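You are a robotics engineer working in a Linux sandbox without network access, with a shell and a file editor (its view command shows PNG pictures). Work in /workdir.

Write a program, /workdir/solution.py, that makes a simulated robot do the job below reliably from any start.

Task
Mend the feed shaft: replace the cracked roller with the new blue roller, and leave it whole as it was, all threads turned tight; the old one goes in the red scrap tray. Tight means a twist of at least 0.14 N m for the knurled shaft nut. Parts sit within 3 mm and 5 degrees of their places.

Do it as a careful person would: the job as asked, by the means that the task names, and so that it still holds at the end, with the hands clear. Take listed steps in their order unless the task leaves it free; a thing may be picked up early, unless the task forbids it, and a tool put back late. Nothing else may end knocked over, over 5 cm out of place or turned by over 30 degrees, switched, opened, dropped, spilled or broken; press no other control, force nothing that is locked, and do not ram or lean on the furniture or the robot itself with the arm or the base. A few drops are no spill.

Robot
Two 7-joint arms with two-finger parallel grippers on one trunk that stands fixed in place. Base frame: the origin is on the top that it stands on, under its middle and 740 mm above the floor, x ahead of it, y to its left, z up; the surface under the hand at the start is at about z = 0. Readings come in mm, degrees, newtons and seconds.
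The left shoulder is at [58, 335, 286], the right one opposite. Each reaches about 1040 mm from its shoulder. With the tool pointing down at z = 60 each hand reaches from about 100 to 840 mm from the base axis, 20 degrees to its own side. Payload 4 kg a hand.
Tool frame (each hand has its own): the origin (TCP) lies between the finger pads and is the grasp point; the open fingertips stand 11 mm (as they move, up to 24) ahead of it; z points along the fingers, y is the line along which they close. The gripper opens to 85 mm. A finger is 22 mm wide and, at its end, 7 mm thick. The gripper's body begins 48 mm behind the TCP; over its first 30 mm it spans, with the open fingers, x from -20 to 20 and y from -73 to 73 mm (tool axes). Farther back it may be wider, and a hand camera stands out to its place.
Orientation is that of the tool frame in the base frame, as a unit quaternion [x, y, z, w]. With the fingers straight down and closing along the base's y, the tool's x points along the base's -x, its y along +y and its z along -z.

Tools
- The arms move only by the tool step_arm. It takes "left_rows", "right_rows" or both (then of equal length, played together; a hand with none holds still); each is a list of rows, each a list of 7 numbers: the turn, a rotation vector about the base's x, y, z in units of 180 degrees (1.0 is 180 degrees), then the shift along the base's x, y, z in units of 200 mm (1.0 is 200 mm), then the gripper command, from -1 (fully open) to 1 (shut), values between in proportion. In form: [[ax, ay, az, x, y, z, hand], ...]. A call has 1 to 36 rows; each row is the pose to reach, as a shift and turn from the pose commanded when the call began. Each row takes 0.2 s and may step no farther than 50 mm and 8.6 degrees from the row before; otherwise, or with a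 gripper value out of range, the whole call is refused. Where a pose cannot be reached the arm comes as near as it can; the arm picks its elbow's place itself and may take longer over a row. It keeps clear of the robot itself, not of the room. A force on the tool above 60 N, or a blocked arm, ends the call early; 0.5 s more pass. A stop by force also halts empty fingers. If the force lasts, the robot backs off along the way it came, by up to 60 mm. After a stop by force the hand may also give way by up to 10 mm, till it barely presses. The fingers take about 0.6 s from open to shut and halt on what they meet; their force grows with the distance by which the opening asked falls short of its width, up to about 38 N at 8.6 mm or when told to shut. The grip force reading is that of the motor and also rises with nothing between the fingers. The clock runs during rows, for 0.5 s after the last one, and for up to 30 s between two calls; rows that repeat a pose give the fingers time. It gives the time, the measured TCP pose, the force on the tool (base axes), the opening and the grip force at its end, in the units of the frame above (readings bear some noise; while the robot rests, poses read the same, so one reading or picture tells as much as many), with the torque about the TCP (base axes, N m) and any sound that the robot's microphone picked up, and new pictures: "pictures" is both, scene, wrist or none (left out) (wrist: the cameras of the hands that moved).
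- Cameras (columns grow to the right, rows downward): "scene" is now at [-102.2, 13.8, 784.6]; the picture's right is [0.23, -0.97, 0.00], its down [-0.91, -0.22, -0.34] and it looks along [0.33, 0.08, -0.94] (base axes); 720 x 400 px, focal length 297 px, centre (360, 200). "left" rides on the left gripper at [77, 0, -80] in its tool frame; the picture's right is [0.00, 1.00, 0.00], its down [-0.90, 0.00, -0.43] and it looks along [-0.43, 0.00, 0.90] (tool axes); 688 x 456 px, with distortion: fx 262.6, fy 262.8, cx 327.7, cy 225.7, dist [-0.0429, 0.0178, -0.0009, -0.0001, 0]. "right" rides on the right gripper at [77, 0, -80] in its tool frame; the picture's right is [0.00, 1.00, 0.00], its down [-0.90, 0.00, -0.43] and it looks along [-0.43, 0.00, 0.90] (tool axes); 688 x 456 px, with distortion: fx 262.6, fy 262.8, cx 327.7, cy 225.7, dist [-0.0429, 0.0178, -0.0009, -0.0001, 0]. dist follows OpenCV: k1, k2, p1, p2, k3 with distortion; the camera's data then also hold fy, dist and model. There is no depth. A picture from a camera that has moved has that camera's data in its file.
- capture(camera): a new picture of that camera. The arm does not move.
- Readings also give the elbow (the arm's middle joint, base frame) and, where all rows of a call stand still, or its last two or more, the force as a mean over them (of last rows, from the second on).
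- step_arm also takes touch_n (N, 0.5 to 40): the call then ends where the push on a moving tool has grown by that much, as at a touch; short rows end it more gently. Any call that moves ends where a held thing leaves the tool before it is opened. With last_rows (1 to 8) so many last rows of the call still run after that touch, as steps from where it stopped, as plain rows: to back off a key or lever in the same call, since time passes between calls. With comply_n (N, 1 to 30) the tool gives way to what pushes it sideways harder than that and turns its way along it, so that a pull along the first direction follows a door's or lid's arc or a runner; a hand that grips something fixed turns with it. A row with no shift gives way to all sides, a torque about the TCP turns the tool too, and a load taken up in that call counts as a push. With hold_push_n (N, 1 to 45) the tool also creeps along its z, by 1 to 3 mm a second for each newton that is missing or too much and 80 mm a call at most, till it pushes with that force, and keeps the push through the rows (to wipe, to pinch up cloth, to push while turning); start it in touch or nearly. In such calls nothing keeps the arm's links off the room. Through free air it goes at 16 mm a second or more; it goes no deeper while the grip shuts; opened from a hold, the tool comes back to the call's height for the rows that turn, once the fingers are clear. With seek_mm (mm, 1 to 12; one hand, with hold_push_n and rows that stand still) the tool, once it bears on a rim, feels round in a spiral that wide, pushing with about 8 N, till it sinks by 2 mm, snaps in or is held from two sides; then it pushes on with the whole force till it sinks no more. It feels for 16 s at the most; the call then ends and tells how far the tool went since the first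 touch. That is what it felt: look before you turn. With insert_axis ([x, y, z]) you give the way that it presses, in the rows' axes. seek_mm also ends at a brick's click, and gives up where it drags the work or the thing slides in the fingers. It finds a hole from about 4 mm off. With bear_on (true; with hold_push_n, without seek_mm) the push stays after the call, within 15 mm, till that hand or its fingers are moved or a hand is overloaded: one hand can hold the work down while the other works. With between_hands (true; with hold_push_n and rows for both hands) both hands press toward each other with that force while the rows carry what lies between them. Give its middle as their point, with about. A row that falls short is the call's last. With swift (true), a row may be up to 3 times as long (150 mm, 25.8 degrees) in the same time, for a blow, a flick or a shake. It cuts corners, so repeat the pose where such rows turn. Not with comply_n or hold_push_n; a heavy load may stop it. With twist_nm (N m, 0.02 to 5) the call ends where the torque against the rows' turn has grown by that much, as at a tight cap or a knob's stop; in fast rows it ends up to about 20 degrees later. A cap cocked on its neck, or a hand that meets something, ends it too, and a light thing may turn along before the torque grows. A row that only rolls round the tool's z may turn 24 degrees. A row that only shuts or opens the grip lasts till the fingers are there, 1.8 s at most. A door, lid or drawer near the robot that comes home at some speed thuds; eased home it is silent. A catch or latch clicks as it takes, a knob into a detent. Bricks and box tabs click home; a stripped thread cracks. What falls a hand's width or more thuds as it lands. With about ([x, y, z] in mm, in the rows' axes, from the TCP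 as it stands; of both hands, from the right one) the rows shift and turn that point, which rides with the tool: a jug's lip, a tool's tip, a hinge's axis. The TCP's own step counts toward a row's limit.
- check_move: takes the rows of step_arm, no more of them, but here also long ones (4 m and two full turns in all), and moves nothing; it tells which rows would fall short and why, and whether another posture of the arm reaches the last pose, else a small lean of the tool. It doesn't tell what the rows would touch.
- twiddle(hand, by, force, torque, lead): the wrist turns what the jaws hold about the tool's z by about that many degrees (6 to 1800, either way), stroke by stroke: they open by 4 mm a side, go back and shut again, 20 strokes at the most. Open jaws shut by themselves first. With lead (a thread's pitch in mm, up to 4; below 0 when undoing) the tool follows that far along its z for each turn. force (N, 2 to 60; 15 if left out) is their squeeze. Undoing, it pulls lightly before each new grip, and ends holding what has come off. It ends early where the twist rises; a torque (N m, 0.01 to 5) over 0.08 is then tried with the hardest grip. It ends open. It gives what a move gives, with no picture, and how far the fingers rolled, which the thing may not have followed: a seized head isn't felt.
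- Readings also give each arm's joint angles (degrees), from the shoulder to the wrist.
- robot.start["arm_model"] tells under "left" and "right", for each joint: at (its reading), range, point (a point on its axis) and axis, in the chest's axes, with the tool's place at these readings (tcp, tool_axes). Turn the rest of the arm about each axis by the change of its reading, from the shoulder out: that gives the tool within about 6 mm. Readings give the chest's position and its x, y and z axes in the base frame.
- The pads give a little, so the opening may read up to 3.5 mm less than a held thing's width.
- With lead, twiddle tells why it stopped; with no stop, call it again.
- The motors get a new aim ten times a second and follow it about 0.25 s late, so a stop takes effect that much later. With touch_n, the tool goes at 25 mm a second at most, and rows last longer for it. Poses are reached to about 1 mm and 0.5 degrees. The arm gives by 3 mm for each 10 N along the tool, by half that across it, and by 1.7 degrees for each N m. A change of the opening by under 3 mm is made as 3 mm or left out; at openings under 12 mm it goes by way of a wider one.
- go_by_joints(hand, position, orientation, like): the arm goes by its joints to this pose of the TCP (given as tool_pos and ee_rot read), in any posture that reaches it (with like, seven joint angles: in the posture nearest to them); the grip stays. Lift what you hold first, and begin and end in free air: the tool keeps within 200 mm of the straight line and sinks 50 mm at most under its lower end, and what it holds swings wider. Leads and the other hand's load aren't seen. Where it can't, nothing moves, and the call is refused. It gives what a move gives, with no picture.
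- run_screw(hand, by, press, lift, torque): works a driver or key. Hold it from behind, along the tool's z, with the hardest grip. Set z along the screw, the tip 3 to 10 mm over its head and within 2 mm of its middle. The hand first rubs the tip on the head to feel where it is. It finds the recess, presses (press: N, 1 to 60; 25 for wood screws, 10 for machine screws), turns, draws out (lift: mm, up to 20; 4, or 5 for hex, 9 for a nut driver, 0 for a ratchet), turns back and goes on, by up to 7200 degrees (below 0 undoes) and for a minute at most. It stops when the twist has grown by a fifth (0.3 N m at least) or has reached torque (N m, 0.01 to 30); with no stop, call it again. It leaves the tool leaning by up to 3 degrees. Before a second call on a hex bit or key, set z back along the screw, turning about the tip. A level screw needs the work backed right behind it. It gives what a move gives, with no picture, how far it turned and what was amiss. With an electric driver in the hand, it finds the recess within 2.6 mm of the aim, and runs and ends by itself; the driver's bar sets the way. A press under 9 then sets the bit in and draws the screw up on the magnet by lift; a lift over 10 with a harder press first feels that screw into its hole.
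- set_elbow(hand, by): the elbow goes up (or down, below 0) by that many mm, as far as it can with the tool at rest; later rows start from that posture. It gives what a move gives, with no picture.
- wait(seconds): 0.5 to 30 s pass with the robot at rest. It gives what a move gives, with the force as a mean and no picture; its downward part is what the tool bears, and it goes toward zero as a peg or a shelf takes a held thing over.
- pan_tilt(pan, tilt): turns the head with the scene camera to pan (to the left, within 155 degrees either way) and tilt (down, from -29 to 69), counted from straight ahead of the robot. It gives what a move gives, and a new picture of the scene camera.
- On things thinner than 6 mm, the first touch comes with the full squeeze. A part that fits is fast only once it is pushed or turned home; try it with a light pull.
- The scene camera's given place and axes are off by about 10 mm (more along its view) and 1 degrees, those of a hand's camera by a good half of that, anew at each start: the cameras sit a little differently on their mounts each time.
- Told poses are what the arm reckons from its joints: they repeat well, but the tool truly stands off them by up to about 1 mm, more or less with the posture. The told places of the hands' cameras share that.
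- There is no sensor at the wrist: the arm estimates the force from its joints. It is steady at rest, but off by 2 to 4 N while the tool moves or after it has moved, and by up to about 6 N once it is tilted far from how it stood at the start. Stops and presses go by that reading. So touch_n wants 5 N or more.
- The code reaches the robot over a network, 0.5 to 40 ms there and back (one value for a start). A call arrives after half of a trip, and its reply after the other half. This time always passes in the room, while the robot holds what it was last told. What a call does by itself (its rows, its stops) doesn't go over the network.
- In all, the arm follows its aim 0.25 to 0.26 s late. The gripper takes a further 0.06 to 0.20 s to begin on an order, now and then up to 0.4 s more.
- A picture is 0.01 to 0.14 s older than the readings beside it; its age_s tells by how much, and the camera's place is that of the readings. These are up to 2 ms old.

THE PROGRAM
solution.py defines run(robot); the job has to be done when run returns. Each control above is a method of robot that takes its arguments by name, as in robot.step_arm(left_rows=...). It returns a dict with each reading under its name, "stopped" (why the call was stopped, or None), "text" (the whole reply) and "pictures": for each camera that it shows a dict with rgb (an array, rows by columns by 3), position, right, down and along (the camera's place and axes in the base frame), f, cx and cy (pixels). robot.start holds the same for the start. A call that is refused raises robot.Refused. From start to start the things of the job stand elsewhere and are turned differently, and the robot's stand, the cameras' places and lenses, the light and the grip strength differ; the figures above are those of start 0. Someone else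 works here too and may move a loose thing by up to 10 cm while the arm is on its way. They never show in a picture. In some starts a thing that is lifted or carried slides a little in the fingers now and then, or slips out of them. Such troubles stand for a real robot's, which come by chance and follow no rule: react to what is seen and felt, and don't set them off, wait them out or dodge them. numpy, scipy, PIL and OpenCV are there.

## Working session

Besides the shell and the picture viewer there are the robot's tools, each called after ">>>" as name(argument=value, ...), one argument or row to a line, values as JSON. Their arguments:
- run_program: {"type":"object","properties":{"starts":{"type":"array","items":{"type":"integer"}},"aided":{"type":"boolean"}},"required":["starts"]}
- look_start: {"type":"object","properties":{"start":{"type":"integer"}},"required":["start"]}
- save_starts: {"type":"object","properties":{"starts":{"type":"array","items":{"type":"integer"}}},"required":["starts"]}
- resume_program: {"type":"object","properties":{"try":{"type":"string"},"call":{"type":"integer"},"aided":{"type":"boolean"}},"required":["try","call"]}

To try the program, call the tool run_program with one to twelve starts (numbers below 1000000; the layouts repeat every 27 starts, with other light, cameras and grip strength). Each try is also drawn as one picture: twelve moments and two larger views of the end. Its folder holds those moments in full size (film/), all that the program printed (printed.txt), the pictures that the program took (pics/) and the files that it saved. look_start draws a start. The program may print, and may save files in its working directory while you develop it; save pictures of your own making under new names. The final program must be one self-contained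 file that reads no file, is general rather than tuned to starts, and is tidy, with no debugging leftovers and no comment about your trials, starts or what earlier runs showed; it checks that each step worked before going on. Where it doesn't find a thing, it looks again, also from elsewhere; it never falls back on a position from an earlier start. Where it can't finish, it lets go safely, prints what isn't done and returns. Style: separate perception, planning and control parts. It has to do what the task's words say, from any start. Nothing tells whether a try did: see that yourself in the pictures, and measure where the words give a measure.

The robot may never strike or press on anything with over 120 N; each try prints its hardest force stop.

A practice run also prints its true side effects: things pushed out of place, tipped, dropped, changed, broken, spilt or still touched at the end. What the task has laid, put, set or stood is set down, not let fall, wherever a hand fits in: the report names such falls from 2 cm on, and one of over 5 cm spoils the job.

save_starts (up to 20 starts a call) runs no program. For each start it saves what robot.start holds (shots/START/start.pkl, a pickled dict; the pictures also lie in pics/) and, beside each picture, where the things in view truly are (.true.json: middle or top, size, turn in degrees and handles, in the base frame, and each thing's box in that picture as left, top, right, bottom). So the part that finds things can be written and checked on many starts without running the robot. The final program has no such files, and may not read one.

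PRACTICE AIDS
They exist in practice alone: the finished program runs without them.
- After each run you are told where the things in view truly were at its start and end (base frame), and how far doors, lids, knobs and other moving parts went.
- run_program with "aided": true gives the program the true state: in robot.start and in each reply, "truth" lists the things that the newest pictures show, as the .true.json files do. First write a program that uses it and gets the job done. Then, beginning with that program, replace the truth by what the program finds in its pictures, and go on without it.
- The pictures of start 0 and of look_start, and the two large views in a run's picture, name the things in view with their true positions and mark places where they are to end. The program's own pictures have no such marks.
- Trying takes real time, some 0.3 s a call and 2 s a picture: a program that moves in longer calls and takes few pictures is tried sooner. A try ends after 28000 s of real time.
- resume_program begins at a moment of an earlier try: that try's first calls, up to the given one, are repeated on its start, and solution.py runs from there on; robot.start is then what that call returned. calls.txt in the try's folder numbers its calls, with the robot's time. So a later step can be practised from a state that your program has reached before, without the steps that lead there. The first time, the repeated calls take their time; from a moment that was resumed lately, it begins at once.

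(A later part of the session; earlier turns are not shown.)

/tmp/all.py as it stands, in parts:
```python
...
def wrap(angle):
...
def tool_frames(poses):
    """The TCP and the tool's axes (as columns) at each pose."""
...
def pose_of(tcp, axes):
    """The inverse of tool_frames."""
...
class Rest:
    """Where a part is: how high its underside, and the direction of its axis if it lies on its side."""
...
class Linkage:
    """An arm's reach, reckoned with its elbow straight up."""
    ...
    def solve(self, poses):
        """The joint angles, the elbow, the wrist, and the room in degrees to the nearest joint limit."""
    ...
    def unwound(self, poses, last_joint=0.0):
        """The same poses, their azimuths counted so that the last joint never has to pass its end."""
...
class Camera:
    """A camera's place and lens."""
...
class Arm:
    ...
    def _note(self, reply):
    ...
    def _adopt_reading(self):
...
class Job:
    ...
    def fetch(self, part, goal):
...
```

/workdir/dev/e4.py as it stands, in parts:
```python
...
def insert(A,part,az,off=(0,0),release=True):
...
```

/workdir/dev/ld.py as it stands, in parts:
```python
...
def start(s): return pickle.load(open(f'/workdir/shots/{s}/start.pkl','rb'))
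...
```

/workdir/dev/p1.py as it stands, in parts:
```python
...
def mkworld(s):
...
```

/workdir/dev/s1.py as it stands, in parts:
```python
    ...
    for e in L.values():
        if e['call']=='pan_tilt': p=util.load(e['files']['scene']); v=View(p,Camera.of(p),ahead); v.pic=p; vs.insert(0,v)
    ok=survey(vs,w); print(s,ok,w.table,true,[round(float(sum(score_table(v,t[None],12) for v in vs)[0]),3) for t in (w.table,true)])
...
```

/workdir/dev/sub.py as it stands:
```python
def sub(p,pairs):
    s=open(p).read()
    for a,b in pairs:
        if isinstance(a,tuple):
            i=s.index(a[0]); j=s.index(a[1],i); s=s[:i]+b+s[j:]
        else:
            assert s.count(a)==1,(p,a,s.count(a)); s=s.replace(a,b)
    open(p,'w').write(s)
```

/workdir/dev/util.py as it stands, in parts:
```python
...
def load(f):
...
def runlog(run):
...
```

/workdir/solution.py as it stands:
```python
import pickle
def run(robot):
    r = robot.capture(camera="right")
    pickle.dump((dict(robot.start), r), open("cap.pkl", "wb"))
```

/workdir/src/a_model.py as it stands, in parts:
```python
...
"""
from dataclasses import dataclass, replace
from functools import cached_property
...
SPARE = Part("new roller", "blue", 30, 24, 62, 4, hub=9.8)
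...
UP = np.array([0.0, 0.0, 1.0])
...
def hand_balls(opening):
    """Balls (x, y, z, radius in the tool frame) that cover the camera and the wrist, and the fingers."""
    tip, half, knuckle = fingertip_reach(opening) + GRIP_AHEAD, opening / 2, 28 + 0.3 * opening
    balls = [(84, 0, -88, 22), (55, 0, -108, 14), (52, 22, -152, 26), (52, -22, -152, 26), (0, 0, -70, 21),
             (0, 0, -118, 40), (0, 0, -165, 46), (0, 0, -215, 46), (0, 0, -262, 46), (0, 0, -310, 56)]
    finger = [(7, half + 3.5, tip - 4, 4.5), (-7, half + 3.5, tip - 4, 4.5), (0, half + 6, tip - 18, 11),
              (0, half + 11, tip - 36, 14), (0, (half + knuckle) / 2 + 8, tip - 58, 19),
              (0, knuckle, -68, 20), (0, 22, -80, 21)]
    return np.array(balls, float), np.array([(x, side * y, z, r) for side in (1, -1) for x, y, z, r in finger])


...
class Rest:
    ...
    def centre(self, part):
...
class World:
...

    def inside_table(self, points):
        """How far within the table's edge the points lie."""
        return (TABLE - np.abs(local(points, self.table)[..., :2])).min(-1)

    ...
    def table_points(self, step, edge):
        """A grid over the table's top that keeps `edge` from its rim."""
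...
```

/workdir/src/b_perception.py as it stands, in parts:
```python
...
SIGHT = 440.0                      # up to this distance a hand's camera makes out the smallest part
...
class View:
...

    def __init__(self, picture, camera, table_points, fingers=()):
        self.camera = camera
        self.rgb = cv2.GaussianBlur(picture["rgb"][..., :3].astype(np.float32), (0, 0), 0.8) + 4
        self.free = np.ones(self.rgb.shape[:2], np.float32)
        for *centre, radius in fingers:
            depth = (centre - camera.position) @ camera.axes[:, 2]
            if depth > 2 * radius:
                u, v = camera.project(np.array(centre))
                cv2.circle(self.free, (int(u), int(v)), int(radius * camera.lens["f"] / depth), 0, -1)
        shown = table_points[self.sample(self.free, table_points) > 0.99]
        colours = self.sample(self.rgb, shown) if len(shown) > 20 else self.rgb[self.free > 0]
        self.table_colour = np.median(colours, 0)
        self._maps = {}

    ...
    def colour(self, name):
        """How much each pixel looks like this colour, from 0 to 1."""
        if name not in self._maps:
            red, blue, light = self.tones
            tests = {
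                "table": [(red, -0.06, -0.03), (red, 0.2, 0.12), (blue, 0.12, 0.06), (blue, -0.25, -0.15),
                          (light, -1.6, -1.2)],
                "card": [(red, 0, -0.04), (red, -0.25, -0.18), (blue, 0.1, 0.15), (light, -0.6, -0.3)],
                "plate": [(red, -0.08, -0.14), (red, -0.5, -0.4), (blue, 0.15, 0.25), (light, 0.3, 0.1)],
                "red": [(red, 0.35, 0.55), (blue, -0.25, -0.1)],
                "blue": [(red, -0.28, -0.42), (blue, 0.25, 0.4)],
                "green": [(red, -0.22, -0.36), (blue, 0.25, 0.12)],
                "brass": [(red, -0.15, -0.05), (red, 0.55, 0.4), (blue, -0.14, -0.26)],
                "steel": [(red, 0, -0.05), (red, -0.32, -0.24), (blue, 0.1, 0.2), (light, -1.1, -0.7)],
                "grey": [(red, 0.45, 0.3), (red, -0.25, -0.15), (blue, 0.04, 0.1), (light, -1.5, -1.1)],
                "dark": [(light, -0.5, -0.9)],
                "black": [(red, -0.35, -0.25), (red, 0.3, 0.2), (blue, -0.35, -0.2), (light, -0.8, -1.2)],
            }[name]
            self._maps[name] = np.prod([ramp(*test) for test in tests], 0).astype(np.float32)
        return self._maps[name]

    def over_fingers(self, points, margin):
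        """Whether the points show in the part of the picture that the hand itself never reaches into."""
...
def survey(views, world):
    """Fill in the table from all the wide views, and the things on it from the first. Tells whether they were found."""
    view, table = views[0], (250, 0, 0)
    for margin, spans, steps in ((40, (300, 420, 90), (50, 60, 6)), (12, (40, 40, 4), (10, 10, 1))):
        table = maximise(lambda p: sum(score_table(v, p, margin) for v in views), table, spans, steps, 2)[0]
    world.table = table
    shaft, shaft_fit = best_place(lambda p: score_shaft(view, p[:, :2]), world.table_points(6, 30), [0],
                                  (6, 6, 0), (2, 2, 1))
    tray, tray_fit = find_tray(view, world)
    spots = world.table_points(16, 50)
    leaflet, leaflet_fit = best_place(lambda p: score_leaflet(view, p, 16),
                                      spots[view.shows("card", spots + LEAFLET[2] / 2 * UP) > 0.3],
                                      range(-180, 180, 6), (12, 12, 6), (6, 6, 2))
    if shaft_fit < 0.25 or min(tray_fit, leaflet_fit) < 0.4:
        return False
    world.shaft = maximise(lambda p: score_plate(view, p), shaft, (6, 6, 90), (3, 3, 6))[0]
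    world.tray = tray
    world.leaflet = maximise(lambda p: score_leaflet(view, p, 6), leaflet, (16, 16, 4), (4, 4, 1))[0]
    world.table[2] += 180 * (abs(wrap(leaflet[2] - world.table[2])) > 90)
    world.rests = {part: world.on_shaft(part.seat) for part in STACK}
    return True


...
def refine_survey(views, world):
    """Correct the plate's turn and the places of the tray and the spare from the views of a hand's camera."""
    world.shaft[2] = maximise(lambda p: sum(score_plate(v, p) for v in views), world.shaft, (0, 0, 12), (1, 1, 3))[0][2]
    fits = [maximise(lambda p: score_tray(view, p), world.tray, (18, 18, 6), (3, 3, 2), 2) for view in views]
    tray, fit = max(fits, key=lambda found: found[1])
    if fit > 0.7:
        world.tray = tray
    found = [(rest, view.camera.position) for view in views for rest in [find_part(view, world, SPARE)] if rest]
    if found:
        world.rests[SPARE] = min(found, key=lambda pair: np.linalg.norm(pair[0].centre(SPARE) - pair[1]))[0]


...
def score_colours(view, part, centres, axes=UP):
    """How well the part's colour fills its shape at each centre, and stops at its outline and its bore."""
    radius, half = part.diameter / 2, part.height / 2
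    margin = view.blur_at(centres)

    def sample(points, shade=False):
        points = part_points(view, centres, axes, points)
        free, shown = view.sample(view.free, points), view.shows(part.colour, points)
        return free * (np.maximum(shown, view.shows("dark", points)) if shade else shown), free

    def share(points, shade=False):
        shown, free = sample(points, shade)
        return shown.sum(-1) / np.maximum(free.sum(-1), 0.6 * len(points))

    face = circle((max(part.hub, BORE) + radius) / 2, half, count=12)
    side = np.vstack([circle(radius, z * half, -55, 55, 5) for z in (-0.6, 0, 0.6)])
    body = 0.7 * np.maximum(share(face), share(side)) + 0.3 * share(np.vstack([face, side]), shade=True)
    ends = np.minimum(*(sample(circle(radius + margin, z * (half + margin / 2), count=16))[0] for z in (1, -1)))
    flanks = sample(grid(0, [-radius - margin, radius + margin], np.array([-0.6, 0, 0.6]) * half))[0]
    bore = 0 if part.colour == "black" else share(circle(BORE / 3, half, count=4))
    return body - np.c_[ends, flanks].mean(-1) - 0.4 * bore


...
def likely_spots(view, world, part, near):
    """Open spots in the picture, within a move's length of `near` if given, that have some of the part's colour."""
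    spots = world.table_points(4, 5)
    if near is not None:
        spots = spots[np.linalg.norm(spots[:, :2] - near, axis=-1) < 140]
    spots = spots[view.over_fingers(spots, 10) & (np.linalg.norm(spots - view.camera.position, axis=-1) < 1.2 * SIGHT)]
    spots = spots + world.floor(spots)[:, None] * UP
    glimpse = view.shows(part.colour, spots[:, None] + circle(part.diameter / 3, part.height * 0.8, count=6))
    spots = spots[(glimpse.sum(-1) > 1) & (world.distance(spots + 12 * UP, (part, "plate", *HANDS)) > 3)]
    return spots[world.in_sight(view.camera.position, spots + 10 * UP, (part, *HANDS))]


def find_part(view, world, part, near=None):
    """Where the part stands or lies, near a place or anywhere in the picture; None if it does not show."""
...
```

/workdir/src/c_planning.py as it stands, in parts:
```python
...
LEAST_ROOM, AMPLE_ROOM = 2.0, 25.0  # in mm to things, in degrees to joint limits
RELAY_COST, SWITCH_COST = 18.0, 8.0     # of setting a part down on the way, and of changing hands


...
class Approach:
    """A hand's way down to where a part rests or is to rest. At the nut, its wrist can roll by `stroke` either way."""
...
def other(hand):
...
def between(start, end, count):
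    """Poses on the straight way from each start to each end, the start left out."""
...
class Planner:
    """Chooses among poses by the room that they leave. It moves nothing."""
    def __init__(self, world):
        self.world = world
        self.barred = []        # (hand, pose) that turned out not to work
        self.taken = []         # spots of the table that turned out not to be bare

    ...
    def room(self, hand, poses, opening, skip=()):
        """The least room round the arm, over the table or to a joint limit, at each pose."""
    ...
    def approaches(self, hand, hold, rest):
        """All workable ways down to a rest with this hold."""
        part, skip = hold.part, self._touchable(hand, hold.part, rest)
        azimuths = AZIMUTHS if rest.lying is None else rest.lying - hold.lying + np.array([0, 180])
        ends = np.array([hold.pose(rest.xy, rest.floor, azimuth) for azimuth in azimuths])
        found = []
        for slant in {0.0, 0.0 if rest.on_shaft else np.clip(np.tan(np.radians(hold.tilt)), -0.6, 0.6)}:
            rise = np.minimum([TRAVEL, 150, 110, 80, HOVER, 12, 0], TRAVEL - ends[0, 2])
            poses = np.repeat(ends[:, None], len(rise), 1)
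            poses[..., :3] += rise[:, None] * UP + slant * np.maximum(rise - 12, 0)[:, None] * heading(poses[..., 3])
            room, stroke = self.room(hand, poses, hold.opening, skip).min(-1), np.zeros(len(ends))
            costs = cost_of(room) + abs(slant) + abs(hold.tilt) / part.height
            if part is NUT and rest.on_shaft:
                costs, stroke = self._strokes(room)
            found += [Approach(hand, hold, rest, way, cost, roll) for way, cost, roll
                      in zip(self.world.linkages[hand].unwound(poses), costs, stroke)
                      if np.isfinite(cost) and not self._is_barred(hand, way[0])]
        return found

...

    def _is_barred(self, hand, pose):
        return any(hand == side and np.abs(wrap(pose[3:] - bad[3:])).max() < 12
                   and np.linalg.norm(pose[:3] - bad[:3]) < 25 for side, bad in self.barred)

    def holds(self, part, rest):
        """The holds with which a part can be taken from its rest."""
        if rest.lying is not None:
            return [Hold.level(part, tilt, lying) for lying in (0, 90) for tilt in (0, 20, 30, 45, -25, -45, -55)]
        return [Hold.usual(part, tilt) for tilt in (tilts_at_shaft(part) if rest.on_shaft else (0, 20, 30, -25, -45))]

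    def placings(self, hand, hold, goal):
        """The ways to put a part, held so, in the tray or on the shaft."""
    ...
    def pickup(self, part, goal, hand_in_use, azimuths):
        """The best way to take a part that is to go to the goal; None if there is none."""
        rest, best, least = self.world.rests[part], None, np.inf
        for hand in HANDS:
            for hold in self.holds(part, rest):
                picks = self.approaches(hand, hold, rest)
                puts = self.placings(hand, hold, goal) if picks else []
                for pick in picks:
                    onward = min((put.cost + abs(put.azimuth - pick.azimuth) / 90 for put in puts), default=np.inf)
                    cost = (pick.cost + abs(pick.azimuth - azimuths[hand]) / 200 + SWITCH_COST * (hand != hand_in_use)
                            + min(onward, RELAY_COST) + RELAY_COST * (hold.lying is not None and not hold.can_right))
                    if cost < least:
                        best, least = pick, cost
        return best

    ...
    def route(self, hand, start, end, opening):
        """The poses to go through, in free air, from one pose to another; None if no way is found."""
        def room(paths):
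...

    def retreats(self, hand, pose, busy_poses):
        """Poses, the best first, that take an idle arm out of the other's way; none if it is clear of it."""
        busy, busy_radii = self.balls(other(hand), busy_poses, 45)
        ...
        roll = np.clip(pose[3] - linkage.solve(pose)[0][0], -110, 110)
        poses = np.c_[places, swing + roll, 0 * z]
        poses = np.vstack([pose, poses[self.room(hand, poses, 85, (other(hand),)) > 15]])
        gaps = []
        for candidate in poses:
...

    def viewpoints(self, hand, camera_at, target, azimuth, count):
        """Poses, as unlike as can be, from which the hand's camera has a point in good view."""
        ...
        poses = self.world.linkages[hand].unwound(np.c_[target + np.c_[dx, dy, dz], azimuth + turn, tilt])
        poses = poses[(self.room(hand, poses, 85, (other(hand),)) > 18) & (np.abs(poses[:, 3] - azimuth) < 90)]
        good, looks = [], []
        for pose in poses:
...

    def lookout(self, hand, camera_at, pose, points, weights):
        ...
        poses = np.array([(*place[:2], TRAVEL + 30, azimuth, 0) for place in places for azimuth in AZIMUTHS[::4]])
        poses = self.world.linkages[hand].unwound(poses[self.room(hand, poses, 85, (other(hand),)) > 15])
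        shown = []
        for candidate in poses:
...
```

```bash
cd /workdir && python3 - <<'EOF'
import sys; sys.path.insert(0,'dev')
from sub import sub
sub('src/a_model.py',[
('from dataclasses import','from contextlib import contextmanager\nfrom dataclasses import'),
('opening / 2, 28 + 0.3 * opening','opening / 2, 39 + 0.17 * opening'),
('''             (0, 0, -118, 40), (0, 0, -165, 46),''','''             (-42, 0, -97, 17), (0, 0, -118, 40), (0, 0, -165, 46),'''),
('''(0, (half + knuckle) / 2 + 8, tip - 58, 19),
              (0, knuckle, -68, 20),''','''(0, (half + knuckle) / 2 + 5, tip - 58, 19),
              (0, knuckle, -64, 20),'''),
('''    def inside_table(self, points):''','''    def arm_balls(self):
        """Balls (x, y, z, radius) along both arms, from their feet to their wrists."""
        centres = []
        for hand, linkage in self.linkages.items():
            elbow, tcp, axes = self.arms[hand]
            joints = [linkage.shoulder * [1, 1, 0], linkage.shoulder, elbow, tcp - linkage.tool * axes[:, 2]]
            centres += [np.linspace(a, b, 12) for a, b in zip(joints, joints[1:])]
        return np.insert(np.vstack(centres), 3, 48, axis=1)

    def inside_table(self, points):'''),
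])
sub('src/b_perception.py',[
('def __init__(self, picture, camera, table_points, fingers=()):','def __init__(self, picture, camera, table_points, robot_balls):'),
('''        self.free = np.ones(self.rgb.shape[:2], np.float32)
        for *centre, radius in fingers:''','''        self.free = np.ones(self.rgb.shape[:2], np.float32)     # 0 where the robot itself is in the way
        for *centre, radius in robot_balls:'''),
('''"steel": [(red, 0, -0.05), (red, -0.32, -0.24), (blue, 0.1, 0.2), (light, -1.1, -0.7)],''',
 '''"steel": [(blue - red, 0.12, 0.2), (red, -0.32, -0.24), (blue, 0, 0.06), (light, -1.1, -0.7)],'''),
('(12, (40, 40, 4), (10, 10, 1))):','(20, (80, 80, 12), (16, 16, 2))):'),
('''    found = [(rest, view.camera.position) for view in views for rest in [find_part(view, world, SPARE)] if rest]
    if found:
        world.rests[SPARE] = min(found, key=lambda pair: np.linalg.norm(pair[0].centre(SPARE) - pair[1]))[0]
''','''    for view in sorted(views, key=lambda view: view.camera.position[2]):
        rest = find_part(view, world, SPARE)
        if rest and rest.lying is None:
            world.rests[SPARE] = rest
            break
'''),
('''    body = 0.7 * np.maximum(share(face), share(side)) + 0.3 * share(np.vstack([face, side]), shade=True)
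''','''    if part.colour == "steel" and np.all(axes == UP):       # its side only mirrors the table
        side = face
    body = 0.7 * np.maximum(share(face), share(side)) + 0.3 * share(np.vstack([face, side]), shade=True)
'''),
('''bore = 0 if part.colour == "black" else''','''bore = 0 if part.colour in ("black", "steel") else'''),
('''    spots = world.table_points(4, 5)
''','''    spots = world.table_points(4, -20)
'''),
('''    spots = spots[view.over_fingers(spots, 10) & (np.linalg.norm(spots - view.camera.position, axis=-1) < 1.2 * SIGHT)]
''','''    spots = spots[np.linalg.norm(spots - view.camera.position, axis=-1) < 1.2 * SIGHT]
    spots = spots[view.over_fingers(spots, 10) & view.over_fingers(spots + part.height * UP, 10)]
'''),
])
EOF
sed -i 's/v=View(p,Camera.of(p),ahead)/v=View(p,Camera.of(p),ahead,w.arm_balls())/; s/        if e\[.call.\]==.pan_tilt.: p=/        if e["call"]=="pan_tilt": r=e["reply"]; w.arms={h:(np.array(r[h+"_elbow"]),np.array(r[h+"_tool_pos"]),Rotation.from_quat(r[h+"_ee_rot"]).as_matrix()) for h in HANDS}; p=/; s/(v.colour(.table.)\*255)/((v.colour("table")*0.7+0.3)*v.free*255)/' dev/s1.py
python3 dev/s1.py runs/015_start18* runs/016* runs/015_start15[45] ; time python3 dev/s1.py runs/015_start153 runs/015_start185;  python3 dev/c4.py runs/015_* runs/016* 2>&1 | cut -c1-200
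```

```text
180 True [ 266.   -158.67  -47.33] [ 285. -190.  -46.] [1.636, 1.071]
181 True [205.33 -49.33 -47.33] [208. -50. -48.] [0.911, 0.907]
182 True [272.     5.33 -91.33] [276.93 -13.26 -92.  ] [2.189, 1.514]
183 True [266. 196. -90.] [285. 216. -90.] [1.903, 1.072]
184 True [288.67 120.   -88.67] [282. 100. -90.] [1.503, 1.888]
185 True [245.33 168.   264.67] [250.54 162.37 -95.  ] [1.526, 1.224]
186 True [238.67  96.   265.33] [242.7   87.49 -94.  ] [2.124, 2.08]
187 True [282.67 172.   -90.67] [294.98 165.87 -91.  ] [1.511, 1.564]
188 True [277.33  89.33 -83.33] [266.54  82.63 -85.  ] [2.597, 1.863]
150 True [327.33 190.67 264.67] [315.09 193.13 -97.  ] [2.128, 1.881]
154 True [201.33 -45.33 -46.67] [208. -50. -48.] [1.142, 0.837]
155 True [294.   -29.33 -92.67] [276.93 -13.26 -92.  ] [1.319, 1.498]
153 True [ 276.67 -178.67  -46.  ] [ 285. -190.  -46.] [1.447, 1.439]
185 True [245.33 168.   264.67] [250.54 162.37 -95.  ] [1.526, 1.224]
153 [-5.7  0.9 -2.5 -0.4 -0.3 -0.3] [-0.1  0.6] c2.2/5 | [-0.2  0.6] c2.2/5 | [-0.2  0.6] c2.2/5 | [-0.2  0.6] c2.3/5 0.7s
154 [ 1.2  4.4 -3.3 -0.1 -0.   0. ] [-0.3 -0.1] c0.9/5 | [-0.3 -0.2] c0.9/5 | [-0.3 -0.1] c0.9/5 | [-0.3 -0.1] c0.9/5 0.6s
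155 [  6.4   6.  -13.1   0.1   0.2   0.3] [-1.1 -0.2] c5.5/5 | [-1.1 -0.2] c5.6/5 | [-1.1 -0.1] c5.5/5 | [-1.1 -0.2] c5.6/5 0.6s
180 [ 0.8 -0.3  0.5 -0.4  0.5 -0. ] [0.3 0.5] c1.4/5 | [0.2 0.5] c1.4/5 | [0.2 0.5] c1.4/5 | [0.2 0.5] c1.4/5 0.6s
181 [ 2.1  4.4  3.1 -0.4 -0.1 -0. ] [-0.5  0.2] c1.5/5 | [-0.5  0.2] c1.5/5 | [-0.5  0.2] c1.5/5 | [-0.5  0.2] c1.5/5 0.7s
182 [ 2.9  1.2 10.2 -0.  -0.  -0.1] [-0.5 -0.3] c1.9/5 | [-0.5 -0.3] c1.9/5 | [-0.5 -0.3] c1.9/5 | [-0.5 -0.2] c2.0/5 0.7s
183 [ 1.3  1.4 -1.3 -0.2  0.3 -0.1] [ 0.2 -0.2] c0.7/5 | [ 0.2 -0.2] c0.6/5 | [ 0.2 -0.2] c0.6/5 | [ 0.2 -0.3] c0.6/5 0.6s
184 [  0.1   2.9 -10.6  -0.1   0.5   0.3] [ 0.3 -0.6] c2.9/5 | [ 0.3 -0.6] c3.0/5 | [ 0.3 -0.6] c3.0/5 | [ 0.3 -0.6] c3.0/5 0.7s
185 [ 0.1 -3.5 -6.2  0.1  0.3  0.1] [-0.4 -0.2] c1.5/5 | [-0.4 -0.2] c1.4/5 | [-0.4 -0.2] c1.4/5 | [-0.4 -0.2] c1.4/5 0.6s
186 [ 2.   2.4 -3.   0.  -0.2 -0. ] [-0.2 -0.7] c0.7/5 | [-0.2 -0.7] c0.7/5 | [-0.2 -0.7] c0.8/5 | [-0.2 -0.7] c0.7/5 0.6s
187 [-0.8  3.1 -1.8 -0.1  0.5  0.5] [ 0.5 -0.2] c1.8/5 | [ 0.5 -0.2] c1.7/5 | [ 0.5 -0.2] c1.7/5 | [ 0.5 -0.2] c1.6/5 0.6s
188 [ 1.8  2.5 -1.1 -0.1  0.2 -0.3] [-0.9  0.2] c1.1/5 | [-0.9  0.2] c1.2/5 | [-0.9  0.2] c1.2/5 | [-0.9  0.2] c1.1/5 0.5s
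150 [ 3.8 -4.3  3.  -0.2  0.2  0.1] [-0.4 -0.3] c1.5/5 | [-0.4 -0.3] c1.5/5 | [-0.4 -0.2] c1.5/5 | [-0.4 -0.3] c1.5/5 0.6s
real	0m3.937s
user	0m3.819s
sys	0m0.284s
```

View /workdir/pics/m.png

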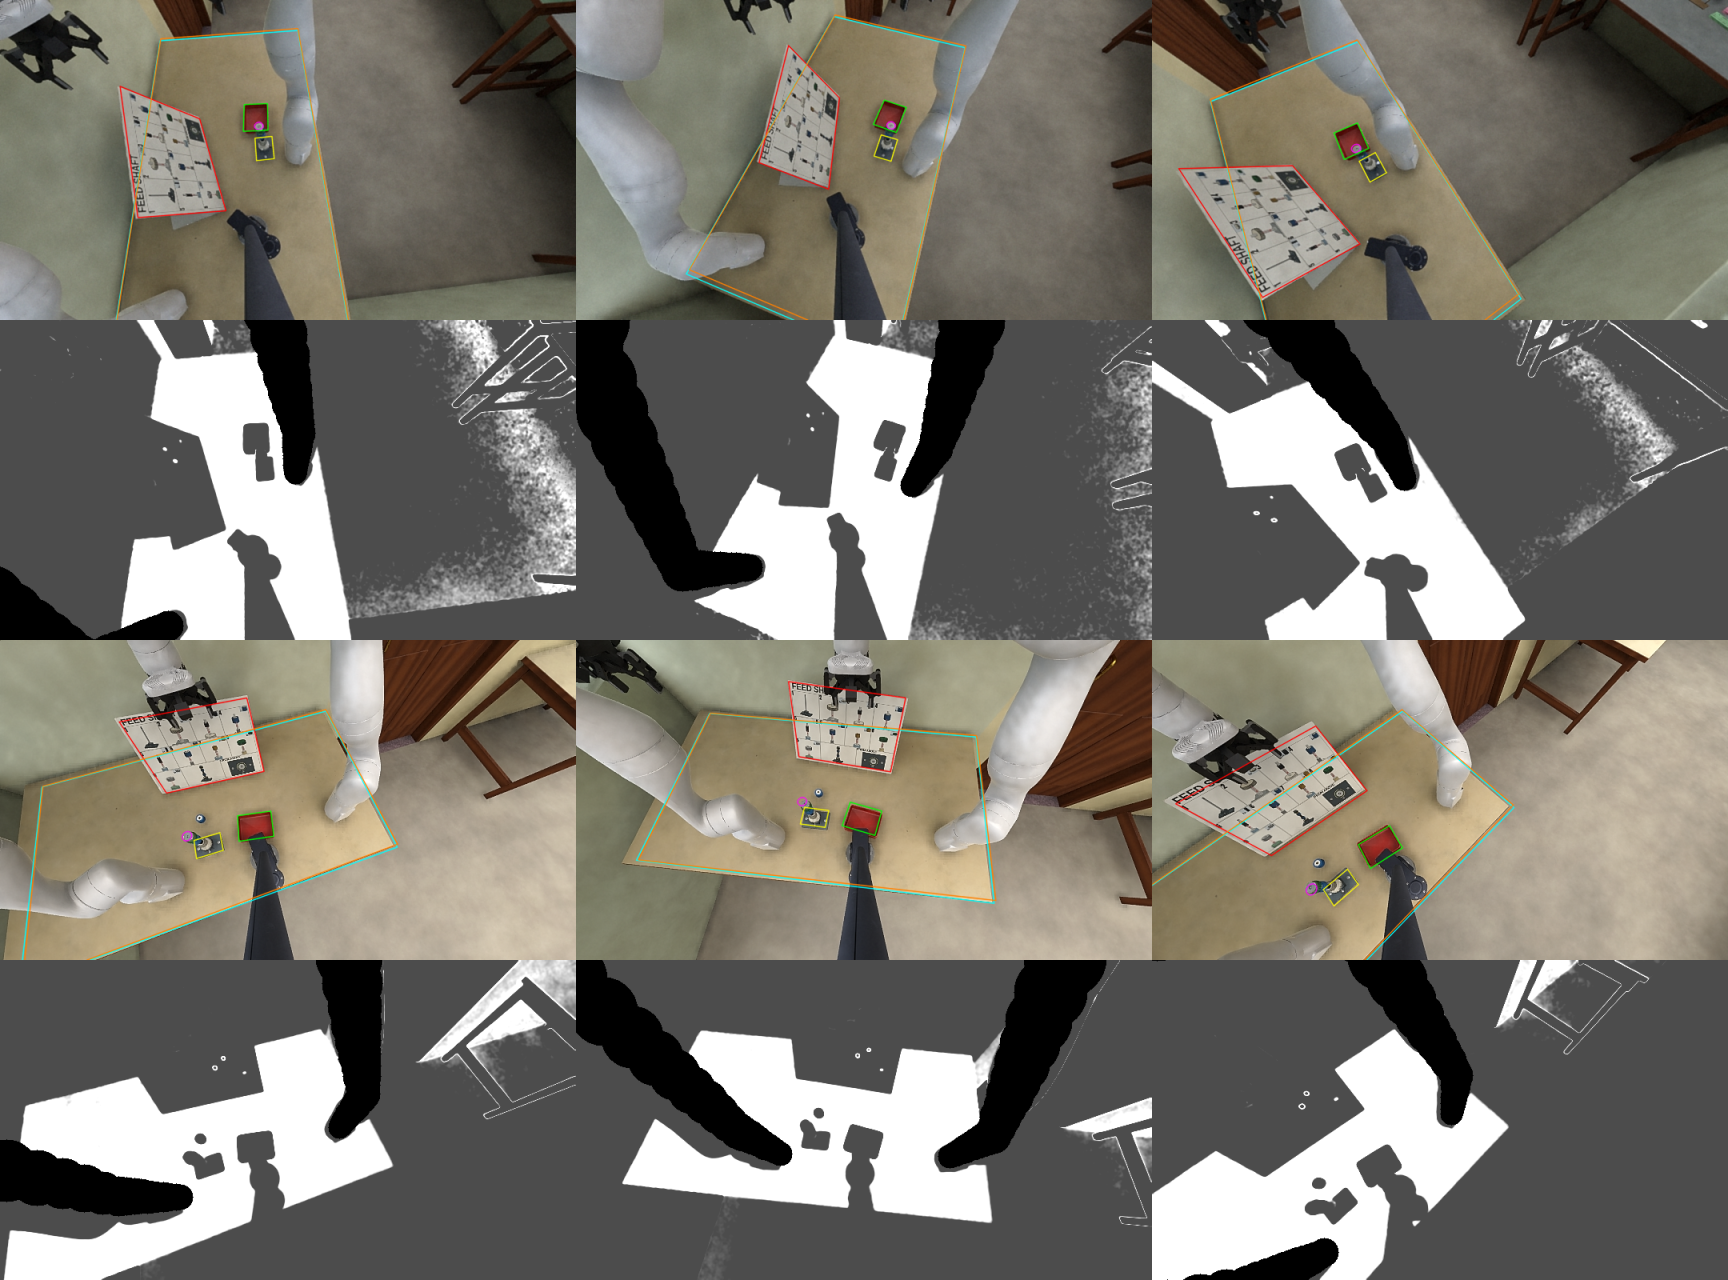

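```bash
cd /workdir && python3 - <<'EOF'
import sys; sys.path.insert(0,'dev')
from sub import sub
sub('src/c_planning.py',[
('''RELAY_COST, SWITCH_COST = 18.0, 8.0     # of setting a part down on the way, and of changing hands
''','''RELAY_COST = 18.0                   # of setting a part down on the way
SWITCH_COST = 8.0                   # of changing hands
FAILED_COST = 100.0                 # of trying a pose again that has not worked
'''),
('''        self.barred = []        # (hand, pose) that turned out not to work
''','''        self.failed = []        # (hand, pose) that turned out not to work
'''),
('''            found += [Approach(hand, hold, rest, way, cost, roll) for way, cost, roll
                      in zip(self.world.linkages[hand].unwound(poses), costs, stroke)
                      if np.isfinite(cost) and not self._is_barred(hand, way[0])]
''','''            costs = costs + self.distrust(hand, ends)
            found += [Approach(hand, hold, rest, way, cost, roll) for way, cost, roll
                      in zip(self.world.linkages[hand].unwound(poses), costs, stroke) if np.isfinite(cost)]
'''),
(('    def _is_barred(self, hand, pose):','    def holds('),'''    def distrust(self, hand, poses):
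        """What each pose costs for being like those that have not worked."""
        costs = np.zeros(len(poses))
        for bad in (pose for side, pose in self.failed if side == hand):
            near = np.linalg.norm(poses[:, :3] - bad[:3], axis=-1) < 12
            unlike = np.hypot(wrap(poses[:, 3] - bad[3]), poses[:, 4] - bad[4])
            costs += near * np.interp(unlike, [12, 20, 70], [FAILED_COST, 20, 3])
        return costs

'''),
('''        puts = self.placings(hand, hold, goal)
        if puts:
''','''        puts = [put for put in self.placings(hand, hold, goal) if put.cost < FAILED_COST]
        if puts:
'''),
('''        poses = poses[(self.room(hand, poses, 85, (other(hand),)) > 18) & (np.abs(poses[:, 3] - azimuth) < 90)]
''','''        poses = self._usable(hand, poses[np.abs(poses[:, 3] - azimuth) < 90])
'''),
('''        poses = self.world.linkages[hand].unwound(poses[self.room(hand, poses, 85, (other(hand),)) > 15])
''','''        poses = self._usable(hand, self.world.linkages[hand].unwound(poses))
'''),
('''        poses = np.c_[places, swing + roll, 0 * z]
        poses = np.vstack([pose, poses[self.room(hand, poses, 85, (other(hand),)) > 15]])
''','''        poses = np.vstack([pose, self._usable(hand, np.c_[places, swing + roll, 0 * z])])
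'''),
('''    def retreats(self, hand, pose, busy_poses):''','''    def _usable(self, hand, poses):
        """Those of the poses that leave an open hand good room and have not failed before."""
        return poses[(self.room(hand, poses, 85, (other(hand),)) > 16) & (self.distrust(hand, poses) < FAILED_COST / 4)]

    def retreats(self, hand, pose, busy_poses):'''),
])
EOF
cat > dev/r1.py <<'EOF'
exec(open('/workdir/dev/p1.py').read().split("if __name__")[0])
st,w,poses=mkworld(150%27); L=util.runlog('runs/014_start150'); r=L[193]['reply']; P=Planner(w)
for h in HANDS:
    R=Rotation.from_quat(r[h+'_ee_rot']).as_matrix(); t=np.array(r[h+'_tool_pos']); w.arms[h]=(np.array(r[h+'_elbow']),t,R)
    poses[h]=w.linkages[h].unwound(pose_of(t,R),r[h+'_joint angles'][6]); print(h,poses[h],r[h+'_joint angles'],w.linkages[h].solve(poses[h])[0])
w.rests={SPARE:Rest(np.array([100.,-12.]),0.,150.),SPACER:Rest(np.array([259.,46])),ROLLER:Rest(np.array([100.,120])),BUSH:Rest(np.array([281.,119])),PULLEY:Rest(np.array([188.,97])),NUT:Rest(np.array([288.,194]))}
cam=Camera.of(st['pictures']['left']); R0=Rotation.from_quat(st['left_ee_rot']).as_matrix(); c0=Camera(cam.lens,(cam.position-st['left_tool_pos'])@R0,R0.T@cam.axes)
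def camera_at(p): t,a=tool_frames(p); return Camera(c0.lens,t+a@c0.position,a@c0.axes)
for ly in (0,30,60,90,120,150):
    w.rests[SPARE].lying=ly
    way=P.pickup(SPARE,'shaft','right',{h:poses[h][3] for h in HANDS}); print(ly,way and (way.hand,way.poses[-1],way.cost))
    if not way or way.hand!='left': continue
    vp=P.viewpoints('left',camera_at,w.rests[SPARE].centre(SPARE)+12*UP,way.azimuth,5)
    for p in (vp[0],vp[-1]):
        rs=P.retreats('right',poses['right'],between(poses['left'],p,5)); print('  ',p,[(c.round().tolist(),P.route('right',poses['right'],c,44) is not None) for c in rs[:4]])
        print('     left route',P.route('left',poses['left'],p,85))
EOF
python3 dev/r1.py
```

```text
left [-59.04 774.22 330.2  214.8    0.22] [-79.0, 22.8, 41.2, 75.3, -15.0, 87.3, -96.2] [105.16  20.33   0.    74.17  -0.21  85.43 109.63]
right [198.46 -83.25 228.68 -10.04  30.23] [19.2, 17.3, -21.3, 108.8, -17.2, 75.7, -43.5] [ 36.06  15.71   0.   109.43  21.79  77.77 -37.08]
0 ('right', array([105.43, -12.  ,  15.  ,   0.  ,  30.  ]), np.float64(8.483161758888361))
30 ('right', array([104.7 ,  -9.29,  15.  ,  30.  ,  30.  ]), np.float64(9.785152029838985))
60 ('right', array([100., -12.,  15., -30.,  30.]), np.float64(10.122285467209975))
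90 ('right', array([100., -12.,  15.,  -0.,  30.]), np.float64(8.636957579004664))
120 ('left', array([102.71, -16.7 ,  15.  , -60.  ,  30.  ]), np.float64(11.471045637015981))
   [ 145.  -57.  157. -135.    0.] [([290.0, -330.0, 330.0, -46.0, 0.0], True), ([290.0, -330.0, 430.0, -46.0, 0.0], True), ([360.0, -330.0, 330.0, -46.0, 0.0], True), ([360.0, -330.0, 430.0, -46.0, 0.0], True)]
     left route [array([112.98, 358.61, 239.  ,  39.9 ,   0.11]), array([ 145.,  -57.,  157., -135.,    0.])]
   [145.  33. 157. -10.   0.] [([350.0, -253.0, 330.0, -31.0, 0.0], True), ([458.0, -100.0, 330.0, -16.0, 0.0], True), ([290.0, -330.0, 330.0, -46.0, 0.0], True), ([427.0, -232.0, 330.0, -31.0, 0.0], True)]
     left route [array([182.98, 263.61, 239.  , -10.  ,   0.11]), array([145.,  33., 157., -10.,   0.])]
150 ('right', array([104.7 , -14.71,  15.  , -30.  ,  30.  ]), np.float64(10.029545775384596))
```

```bash
cd /workdir && grep measure_shaft runs/014_start1*/printed.txt | sed 's/np.float64//g; s/.*start\([0-9]*\).*spare/\1/' ; tail -3 runs/014_start150/calls.txt
```

```text
135 Rest(xy=array([ 80.3, 168.7]), floor=(0.0), lying=None, on_shaft=False) hand right
136 Rest(xy=array([260.8,  75.9]), floor=(0.0), lying=None, on_shaft=False) hand right
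138 Rest(xy=array([207. ,  34.6]), floor=(0.0), lying=None, on_shaft=False) hand right
140 Rest(xy=array([200.4,  20.9]), floor=(0.0), lying=None, on_shaft=False) hand left
143 Rest(xy=array([103.7, -14.9]), floor=(0.0), lying=None, on_shaft=False) hand right
145 Rest(xy=array([116.2,  27. ]), floor=(0.0), lying=None, on_shaft=False) hand right
147 Rest(xy=array([ 35.9, -88.4]), floor=(0.0), lying=None, on_shaft=False) hand left
150 Rest(xy=array([ 92.8, -15.3]), floor=(0.0), lying=(134.0), on_shaft=False) hand right
153 None hand left
155 Rest(xy=array([148.5,  89.4]), floor=(0.0), lying=None, on_shaft=False) hand left
157 Rest(xy=array([243.1,  54.2]), floor=(0.0), lying=None, on_shaft=False) hand right
160 Rest(xy=array([100.8, 243.8]), floor=(0.0), lying=None, on_shaft=False) hand right
191 281.3 s step_arm
192 281.3 s capture
193 283.5 s step_arm
```

```bash
cd /workdir && sed -i 's/np.array(\[100.,-12.\])/np.array([92.8,-15.3])/; s/for ly in (0,30,60,90,120,150)/for ly in (134,)/' dev/r1.py && python3 dev/r1.py; python3 - <<'EOF'
exec(open('/workdir/dev/ld.py').read())
st=start(15); print({k:np.round(v,1).tolist() for k,v in st['arm_model']['left'].items() if k in('range','at')}); print(Linkage(st,'left').roll_sign, Linkage(st,'left').limits)
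for s in range(27): st=start(s); print(s,np.round(st['left_joint angles']),np.round(st['right_joint angles']))
EOF
```

```text
left [-59.04 774.22 330.2  214.8    0.22] [-79.0, 22.8, 41.2, 75.3, -15.0, 87.3, -96.2] [105.16  20.33   0.    74.17  -0.21  85.43 109.63]
right [198.46 -83.25 228.68 -10.04  30.23] [19.2, 17.3, -21.3, 108.8, -17.2, 75.7, -43.5] [ 36.06  15.71   0.   109.43  21.79  77.77 -37.08]
134 ('left', array([ 96.57, -19.2 ,  15.  , -46.  ,  30.  ]), np.float64(9.364437650930858))
   [ 137.8  -60.3  157.  -121.     0. ] [([290.0, -330.0, 330.0, -46.0, 0.0], True), ([290.0, -330.0, 430.0, -46.0, 0.0], True), ([360.0, -330.0, 330.0, -46.0, 0.0], True), ([360.0, -330.0, 430.0, -46.0, 0.0], True)]
     left route [array([-30.62, 356.96, 239.  ,  46.9 ,   0.11]), array([ 137.8,  -60.3,  157. , -121. ,    0. ])]
   [137.8 -60.3 157.   29.    0. ] [([290.0, -330.0, 330.0, -46.0, 0.0], True), ([290.0, -330.0, 430.0, -46.0, 0.0], True), ([360.0, -330.0, 330.0, -46.0, 0.0], True), ([360.0, -330.0, 430.0, -46.0, 0.0], True)]
     left route [array([137.8, -60.3, 157. ,  29. ,   0. ])]
{'at': [-1.9, 7.3, 28.4, 86.0, -3.5, 87.6, -149.7], 'range': [[-175.0, 175.0], [-126.0, 126.0], [-175.0, 175.0], [2.0, 145.0], [-175.0, 175.0], [-117.0, 117.0], [-175.0, 175.0]]}
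-1.0 [175. 126. 175. 145. 175. 117. 175.]
0 [ -26.   -4.   -2.   82.   -0.  102. -156.] [ 48.  22.   1.  69.  -0.  89. 133.]
1 [  -9.    6.   23.   80.   -2.   94. -148.] [ 51.  25.   2.  59.  -1.  96. 130.]
2 [  24.   12.   59.   83.  -10.   91. -146.] [ 45.  19.   0.  72.  -0.  89. 135.]
3 [  -1.    2.   10.   78.   -0.  100. -169.] [ 42.  16.  -2.  71.   0.  93. 136.]
4 [ -32.   -1.   -2.   86.   -0.   95. -150.] [ 52.  28.  -0.  50.   0. 102. 128.]
5 [ 28.   2.  -3.  78.   0. 100. 149.] [ 22.   7. -15.  80.   2.  93. 143.]
6 [  9.   7. -29.  85.   3.  89. 142.] [ 32.   5.  -1.  74.   0. 102. 147.]
7 [ -13.    7.   25.   89.   -3.   85. -143.] [ 47.  20.   1.  75.  -0.  85. 134.]
8 [ -26.   -2.   -5.   82.   -0.  100. -159.] [ 49.  23.   0.  71.  -0.  86. 132.]
9 [ 56. -12.  26.  90.   5. 100. 151.] [ 46.  21.   0.  54.   0. 105. 134.]
10 [  11.    9.   44.   85.   -6.   89. -148.] [ 46.  19.   1.  77.  -0.  84. 135.]
11 [ 43.  -5.  16.  93.   1.  92. 153.] [ 37.  11.  -2.  73.   0.  96. 141.]
12 [ 40.  -4.  13.  84.   1. 100. 153.] [ 20.  10. -20.  82.   3.  89. 140.]
13 [ 97. -22.  46.  90.  16. 106. 131.] [ 45.  20.  -1.  57.   0. 104. 135.]
14 [  20.   13.   50.   84.  -10.   88. -150.] [ 47.  22.  -0.  73.   0.  85. 133.]
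15 [  -2.    7.   28.   86.   -4.   88. -150.] [ 47.  21.   0.  74.  -0.  85. 133.]
16 [  -3.    0.    9.   87.    0.   92. -168.] [ 50.  23.   1.  70.  -0.  86. 131.]
17 [ -22.   -3.   -1.   88.   -0.   95. -159.] [ 50.  23.   4.  58.  -2.  98. 133.]
18 [ 43.  39. -10.  39.   6. 102. 131.] [  -5.    2.   16.   90.   -0.   88. -159.]
19 [ 53.  28.   2.  52.  -1. 100. 128.] [ -48.   -5.  -20.   88.   -2.   96. -152.]
20 [  7.   4. -27.  85.   2.  91. 146.] [ 30.   4.  -2.  76.   0. 100. 147.]
21 [ -11.    4.   24.   86.   -2.   90. -145.] [ 49.  22.   2.  60.  -1.  98. 133.]
22 [-35.  16. -69.  84.  15.  90. 147.] [ 34.  12.  -7.  70.   2.  97. 139.]
23 [ -14.   -0.    0.   84.    0.   97. -166.] [ 47.  20.   1.  75.  -0.  85. 134.]
24 [  30.   15.   68.   83.  -14.   90. -143.] [ 45.  18.   0.  70.  -0.  91. 135.]
25 [ -20.   -2.   -1.   88.   -0.   95. -162.] [ 51.  24.   2.  60.  -1.  96. 131.]
26 [ 32.   9.  -6.  80.   1.  91. 142.] [ 27.  -2.   0.  85.   0.  98. 153.]
```

```bash
cd /workdir && cat > dev/r2.py <<'EOF'
import sys,pickle,json; sys.path.insert(0,'/workdir/dev'); import util
exec(open('/workdir/runs/014_start150/solution.py').read().split('# ---- development only')[0])
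np.set_printoptions(suppress=True,precision=1,linewidth=200)
class R:
    start=pickle.load(open('/workdir/shots/15/start.pkl','rb'))
    def check_move(s,**k): raise SystemExit('check_move '+str(list(k)))
L=util.runlog('/workdir/runs/014_start150'); job=Job(R()); w=job.world
for h,a in job.arms.items():
    n=max(n for n,e in L.items() if e['call']=='step_arm' and h+'_rows' in e['kw']); a._note(L[n]['reply']); a._adopt_reading(); print(h,n,a.pose,a.width)
w.shaft=np.array([193.8,207.7,83.]); w.tray=np.array([198,-83.3,83]); w.leaflet=np.array([495,205,-95.]); w.table=np.array([318,190.5,264.7])
w.rests={SPARE:Rest(np.array([92.8,-15.3]),0.,134.),SPACER:Rest(np.array([259.,46])),ROLLER:Rest(np.array([100.,120])),BUSH:Rest(np.array([281.,119])),PULLEY:Rest(np.array([188.,97])),NUT:Rest(np.array([288.,194])),CRACKED:Rest(np.array([198.,-83]),4.)}
job.arm=job.arms['right']; job.arm.mount=np.zeros(6)
for nm in ('retreats','route','viewpoints','pickup'):
    def wrapf(nm,f=getattr(Planner,nm)):
        def g(s,*a): r=f(s,*a); print(nm,a[0] if nm!='pickup' else '',a[1:3] if nm=='route' else '',r if nm!='pickup' else r.poses[-1]); return r
        return g
    setattr(Planner,nm,wrapf(nm))
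job.fetch(SPARE,'shaft')
EOF
grep measure_shaft runs/014_start150/printed.txt; python3 dev/r2.py 2>&1 | cut -c1-400
```

```text
[24 29s] measure_shaft shaft [193.8 207.7  83.7] tray [197.9 -83.3  83.7] leaf [494.8 205.2 -95. ] table [318.  190.6 264.7] spare Rest(xy=array([ 92.8, -15.3]), floor=np.float64(0.0), lying=np.float64(134.0), on_shaft=False) hand right
left 18 [-59.3 774.3 330.1 214.8   0.2] 85.2
right 193 [198.5 -83.2 228.7 -10.   30.2] 44.3
pickup   [ 96.6 -19.2  15.  -46.   30. ]
viewpoints left  [array([ 137.8,  -60.3,  157. , -121. ,    0. ]), array([  92.8,   29.7,  157. , -121. ,   25. ]), array([ 92.8, -15.3,  72. , -21. ,  25. ]), array([137.8, -60.3, 157. ,  29. ,   0. ]), array([ 47.8,  29.7, 157. ,  29. ,   0. ])]
retreats right  []
route left (array([-59.3, 774.3, 330.1, 214.8,   0.2]), array([ 47.8,  29.7, 157. ,  29. ,   0. ])) None
Traceback (most recent call last):
  File "/workdir/dev/r2.py", line 18, in <module>
    job.fetch(SPARE,'shaft')
    ~~~~~~~~~^^^^^^^^^^^^^^^
  File "<string>", line 1555, in fetch
  File "<string>", line 1410, in calibrate
  File "<string>", line 1503, in travel
Setback: there is no free way for the left arm
```

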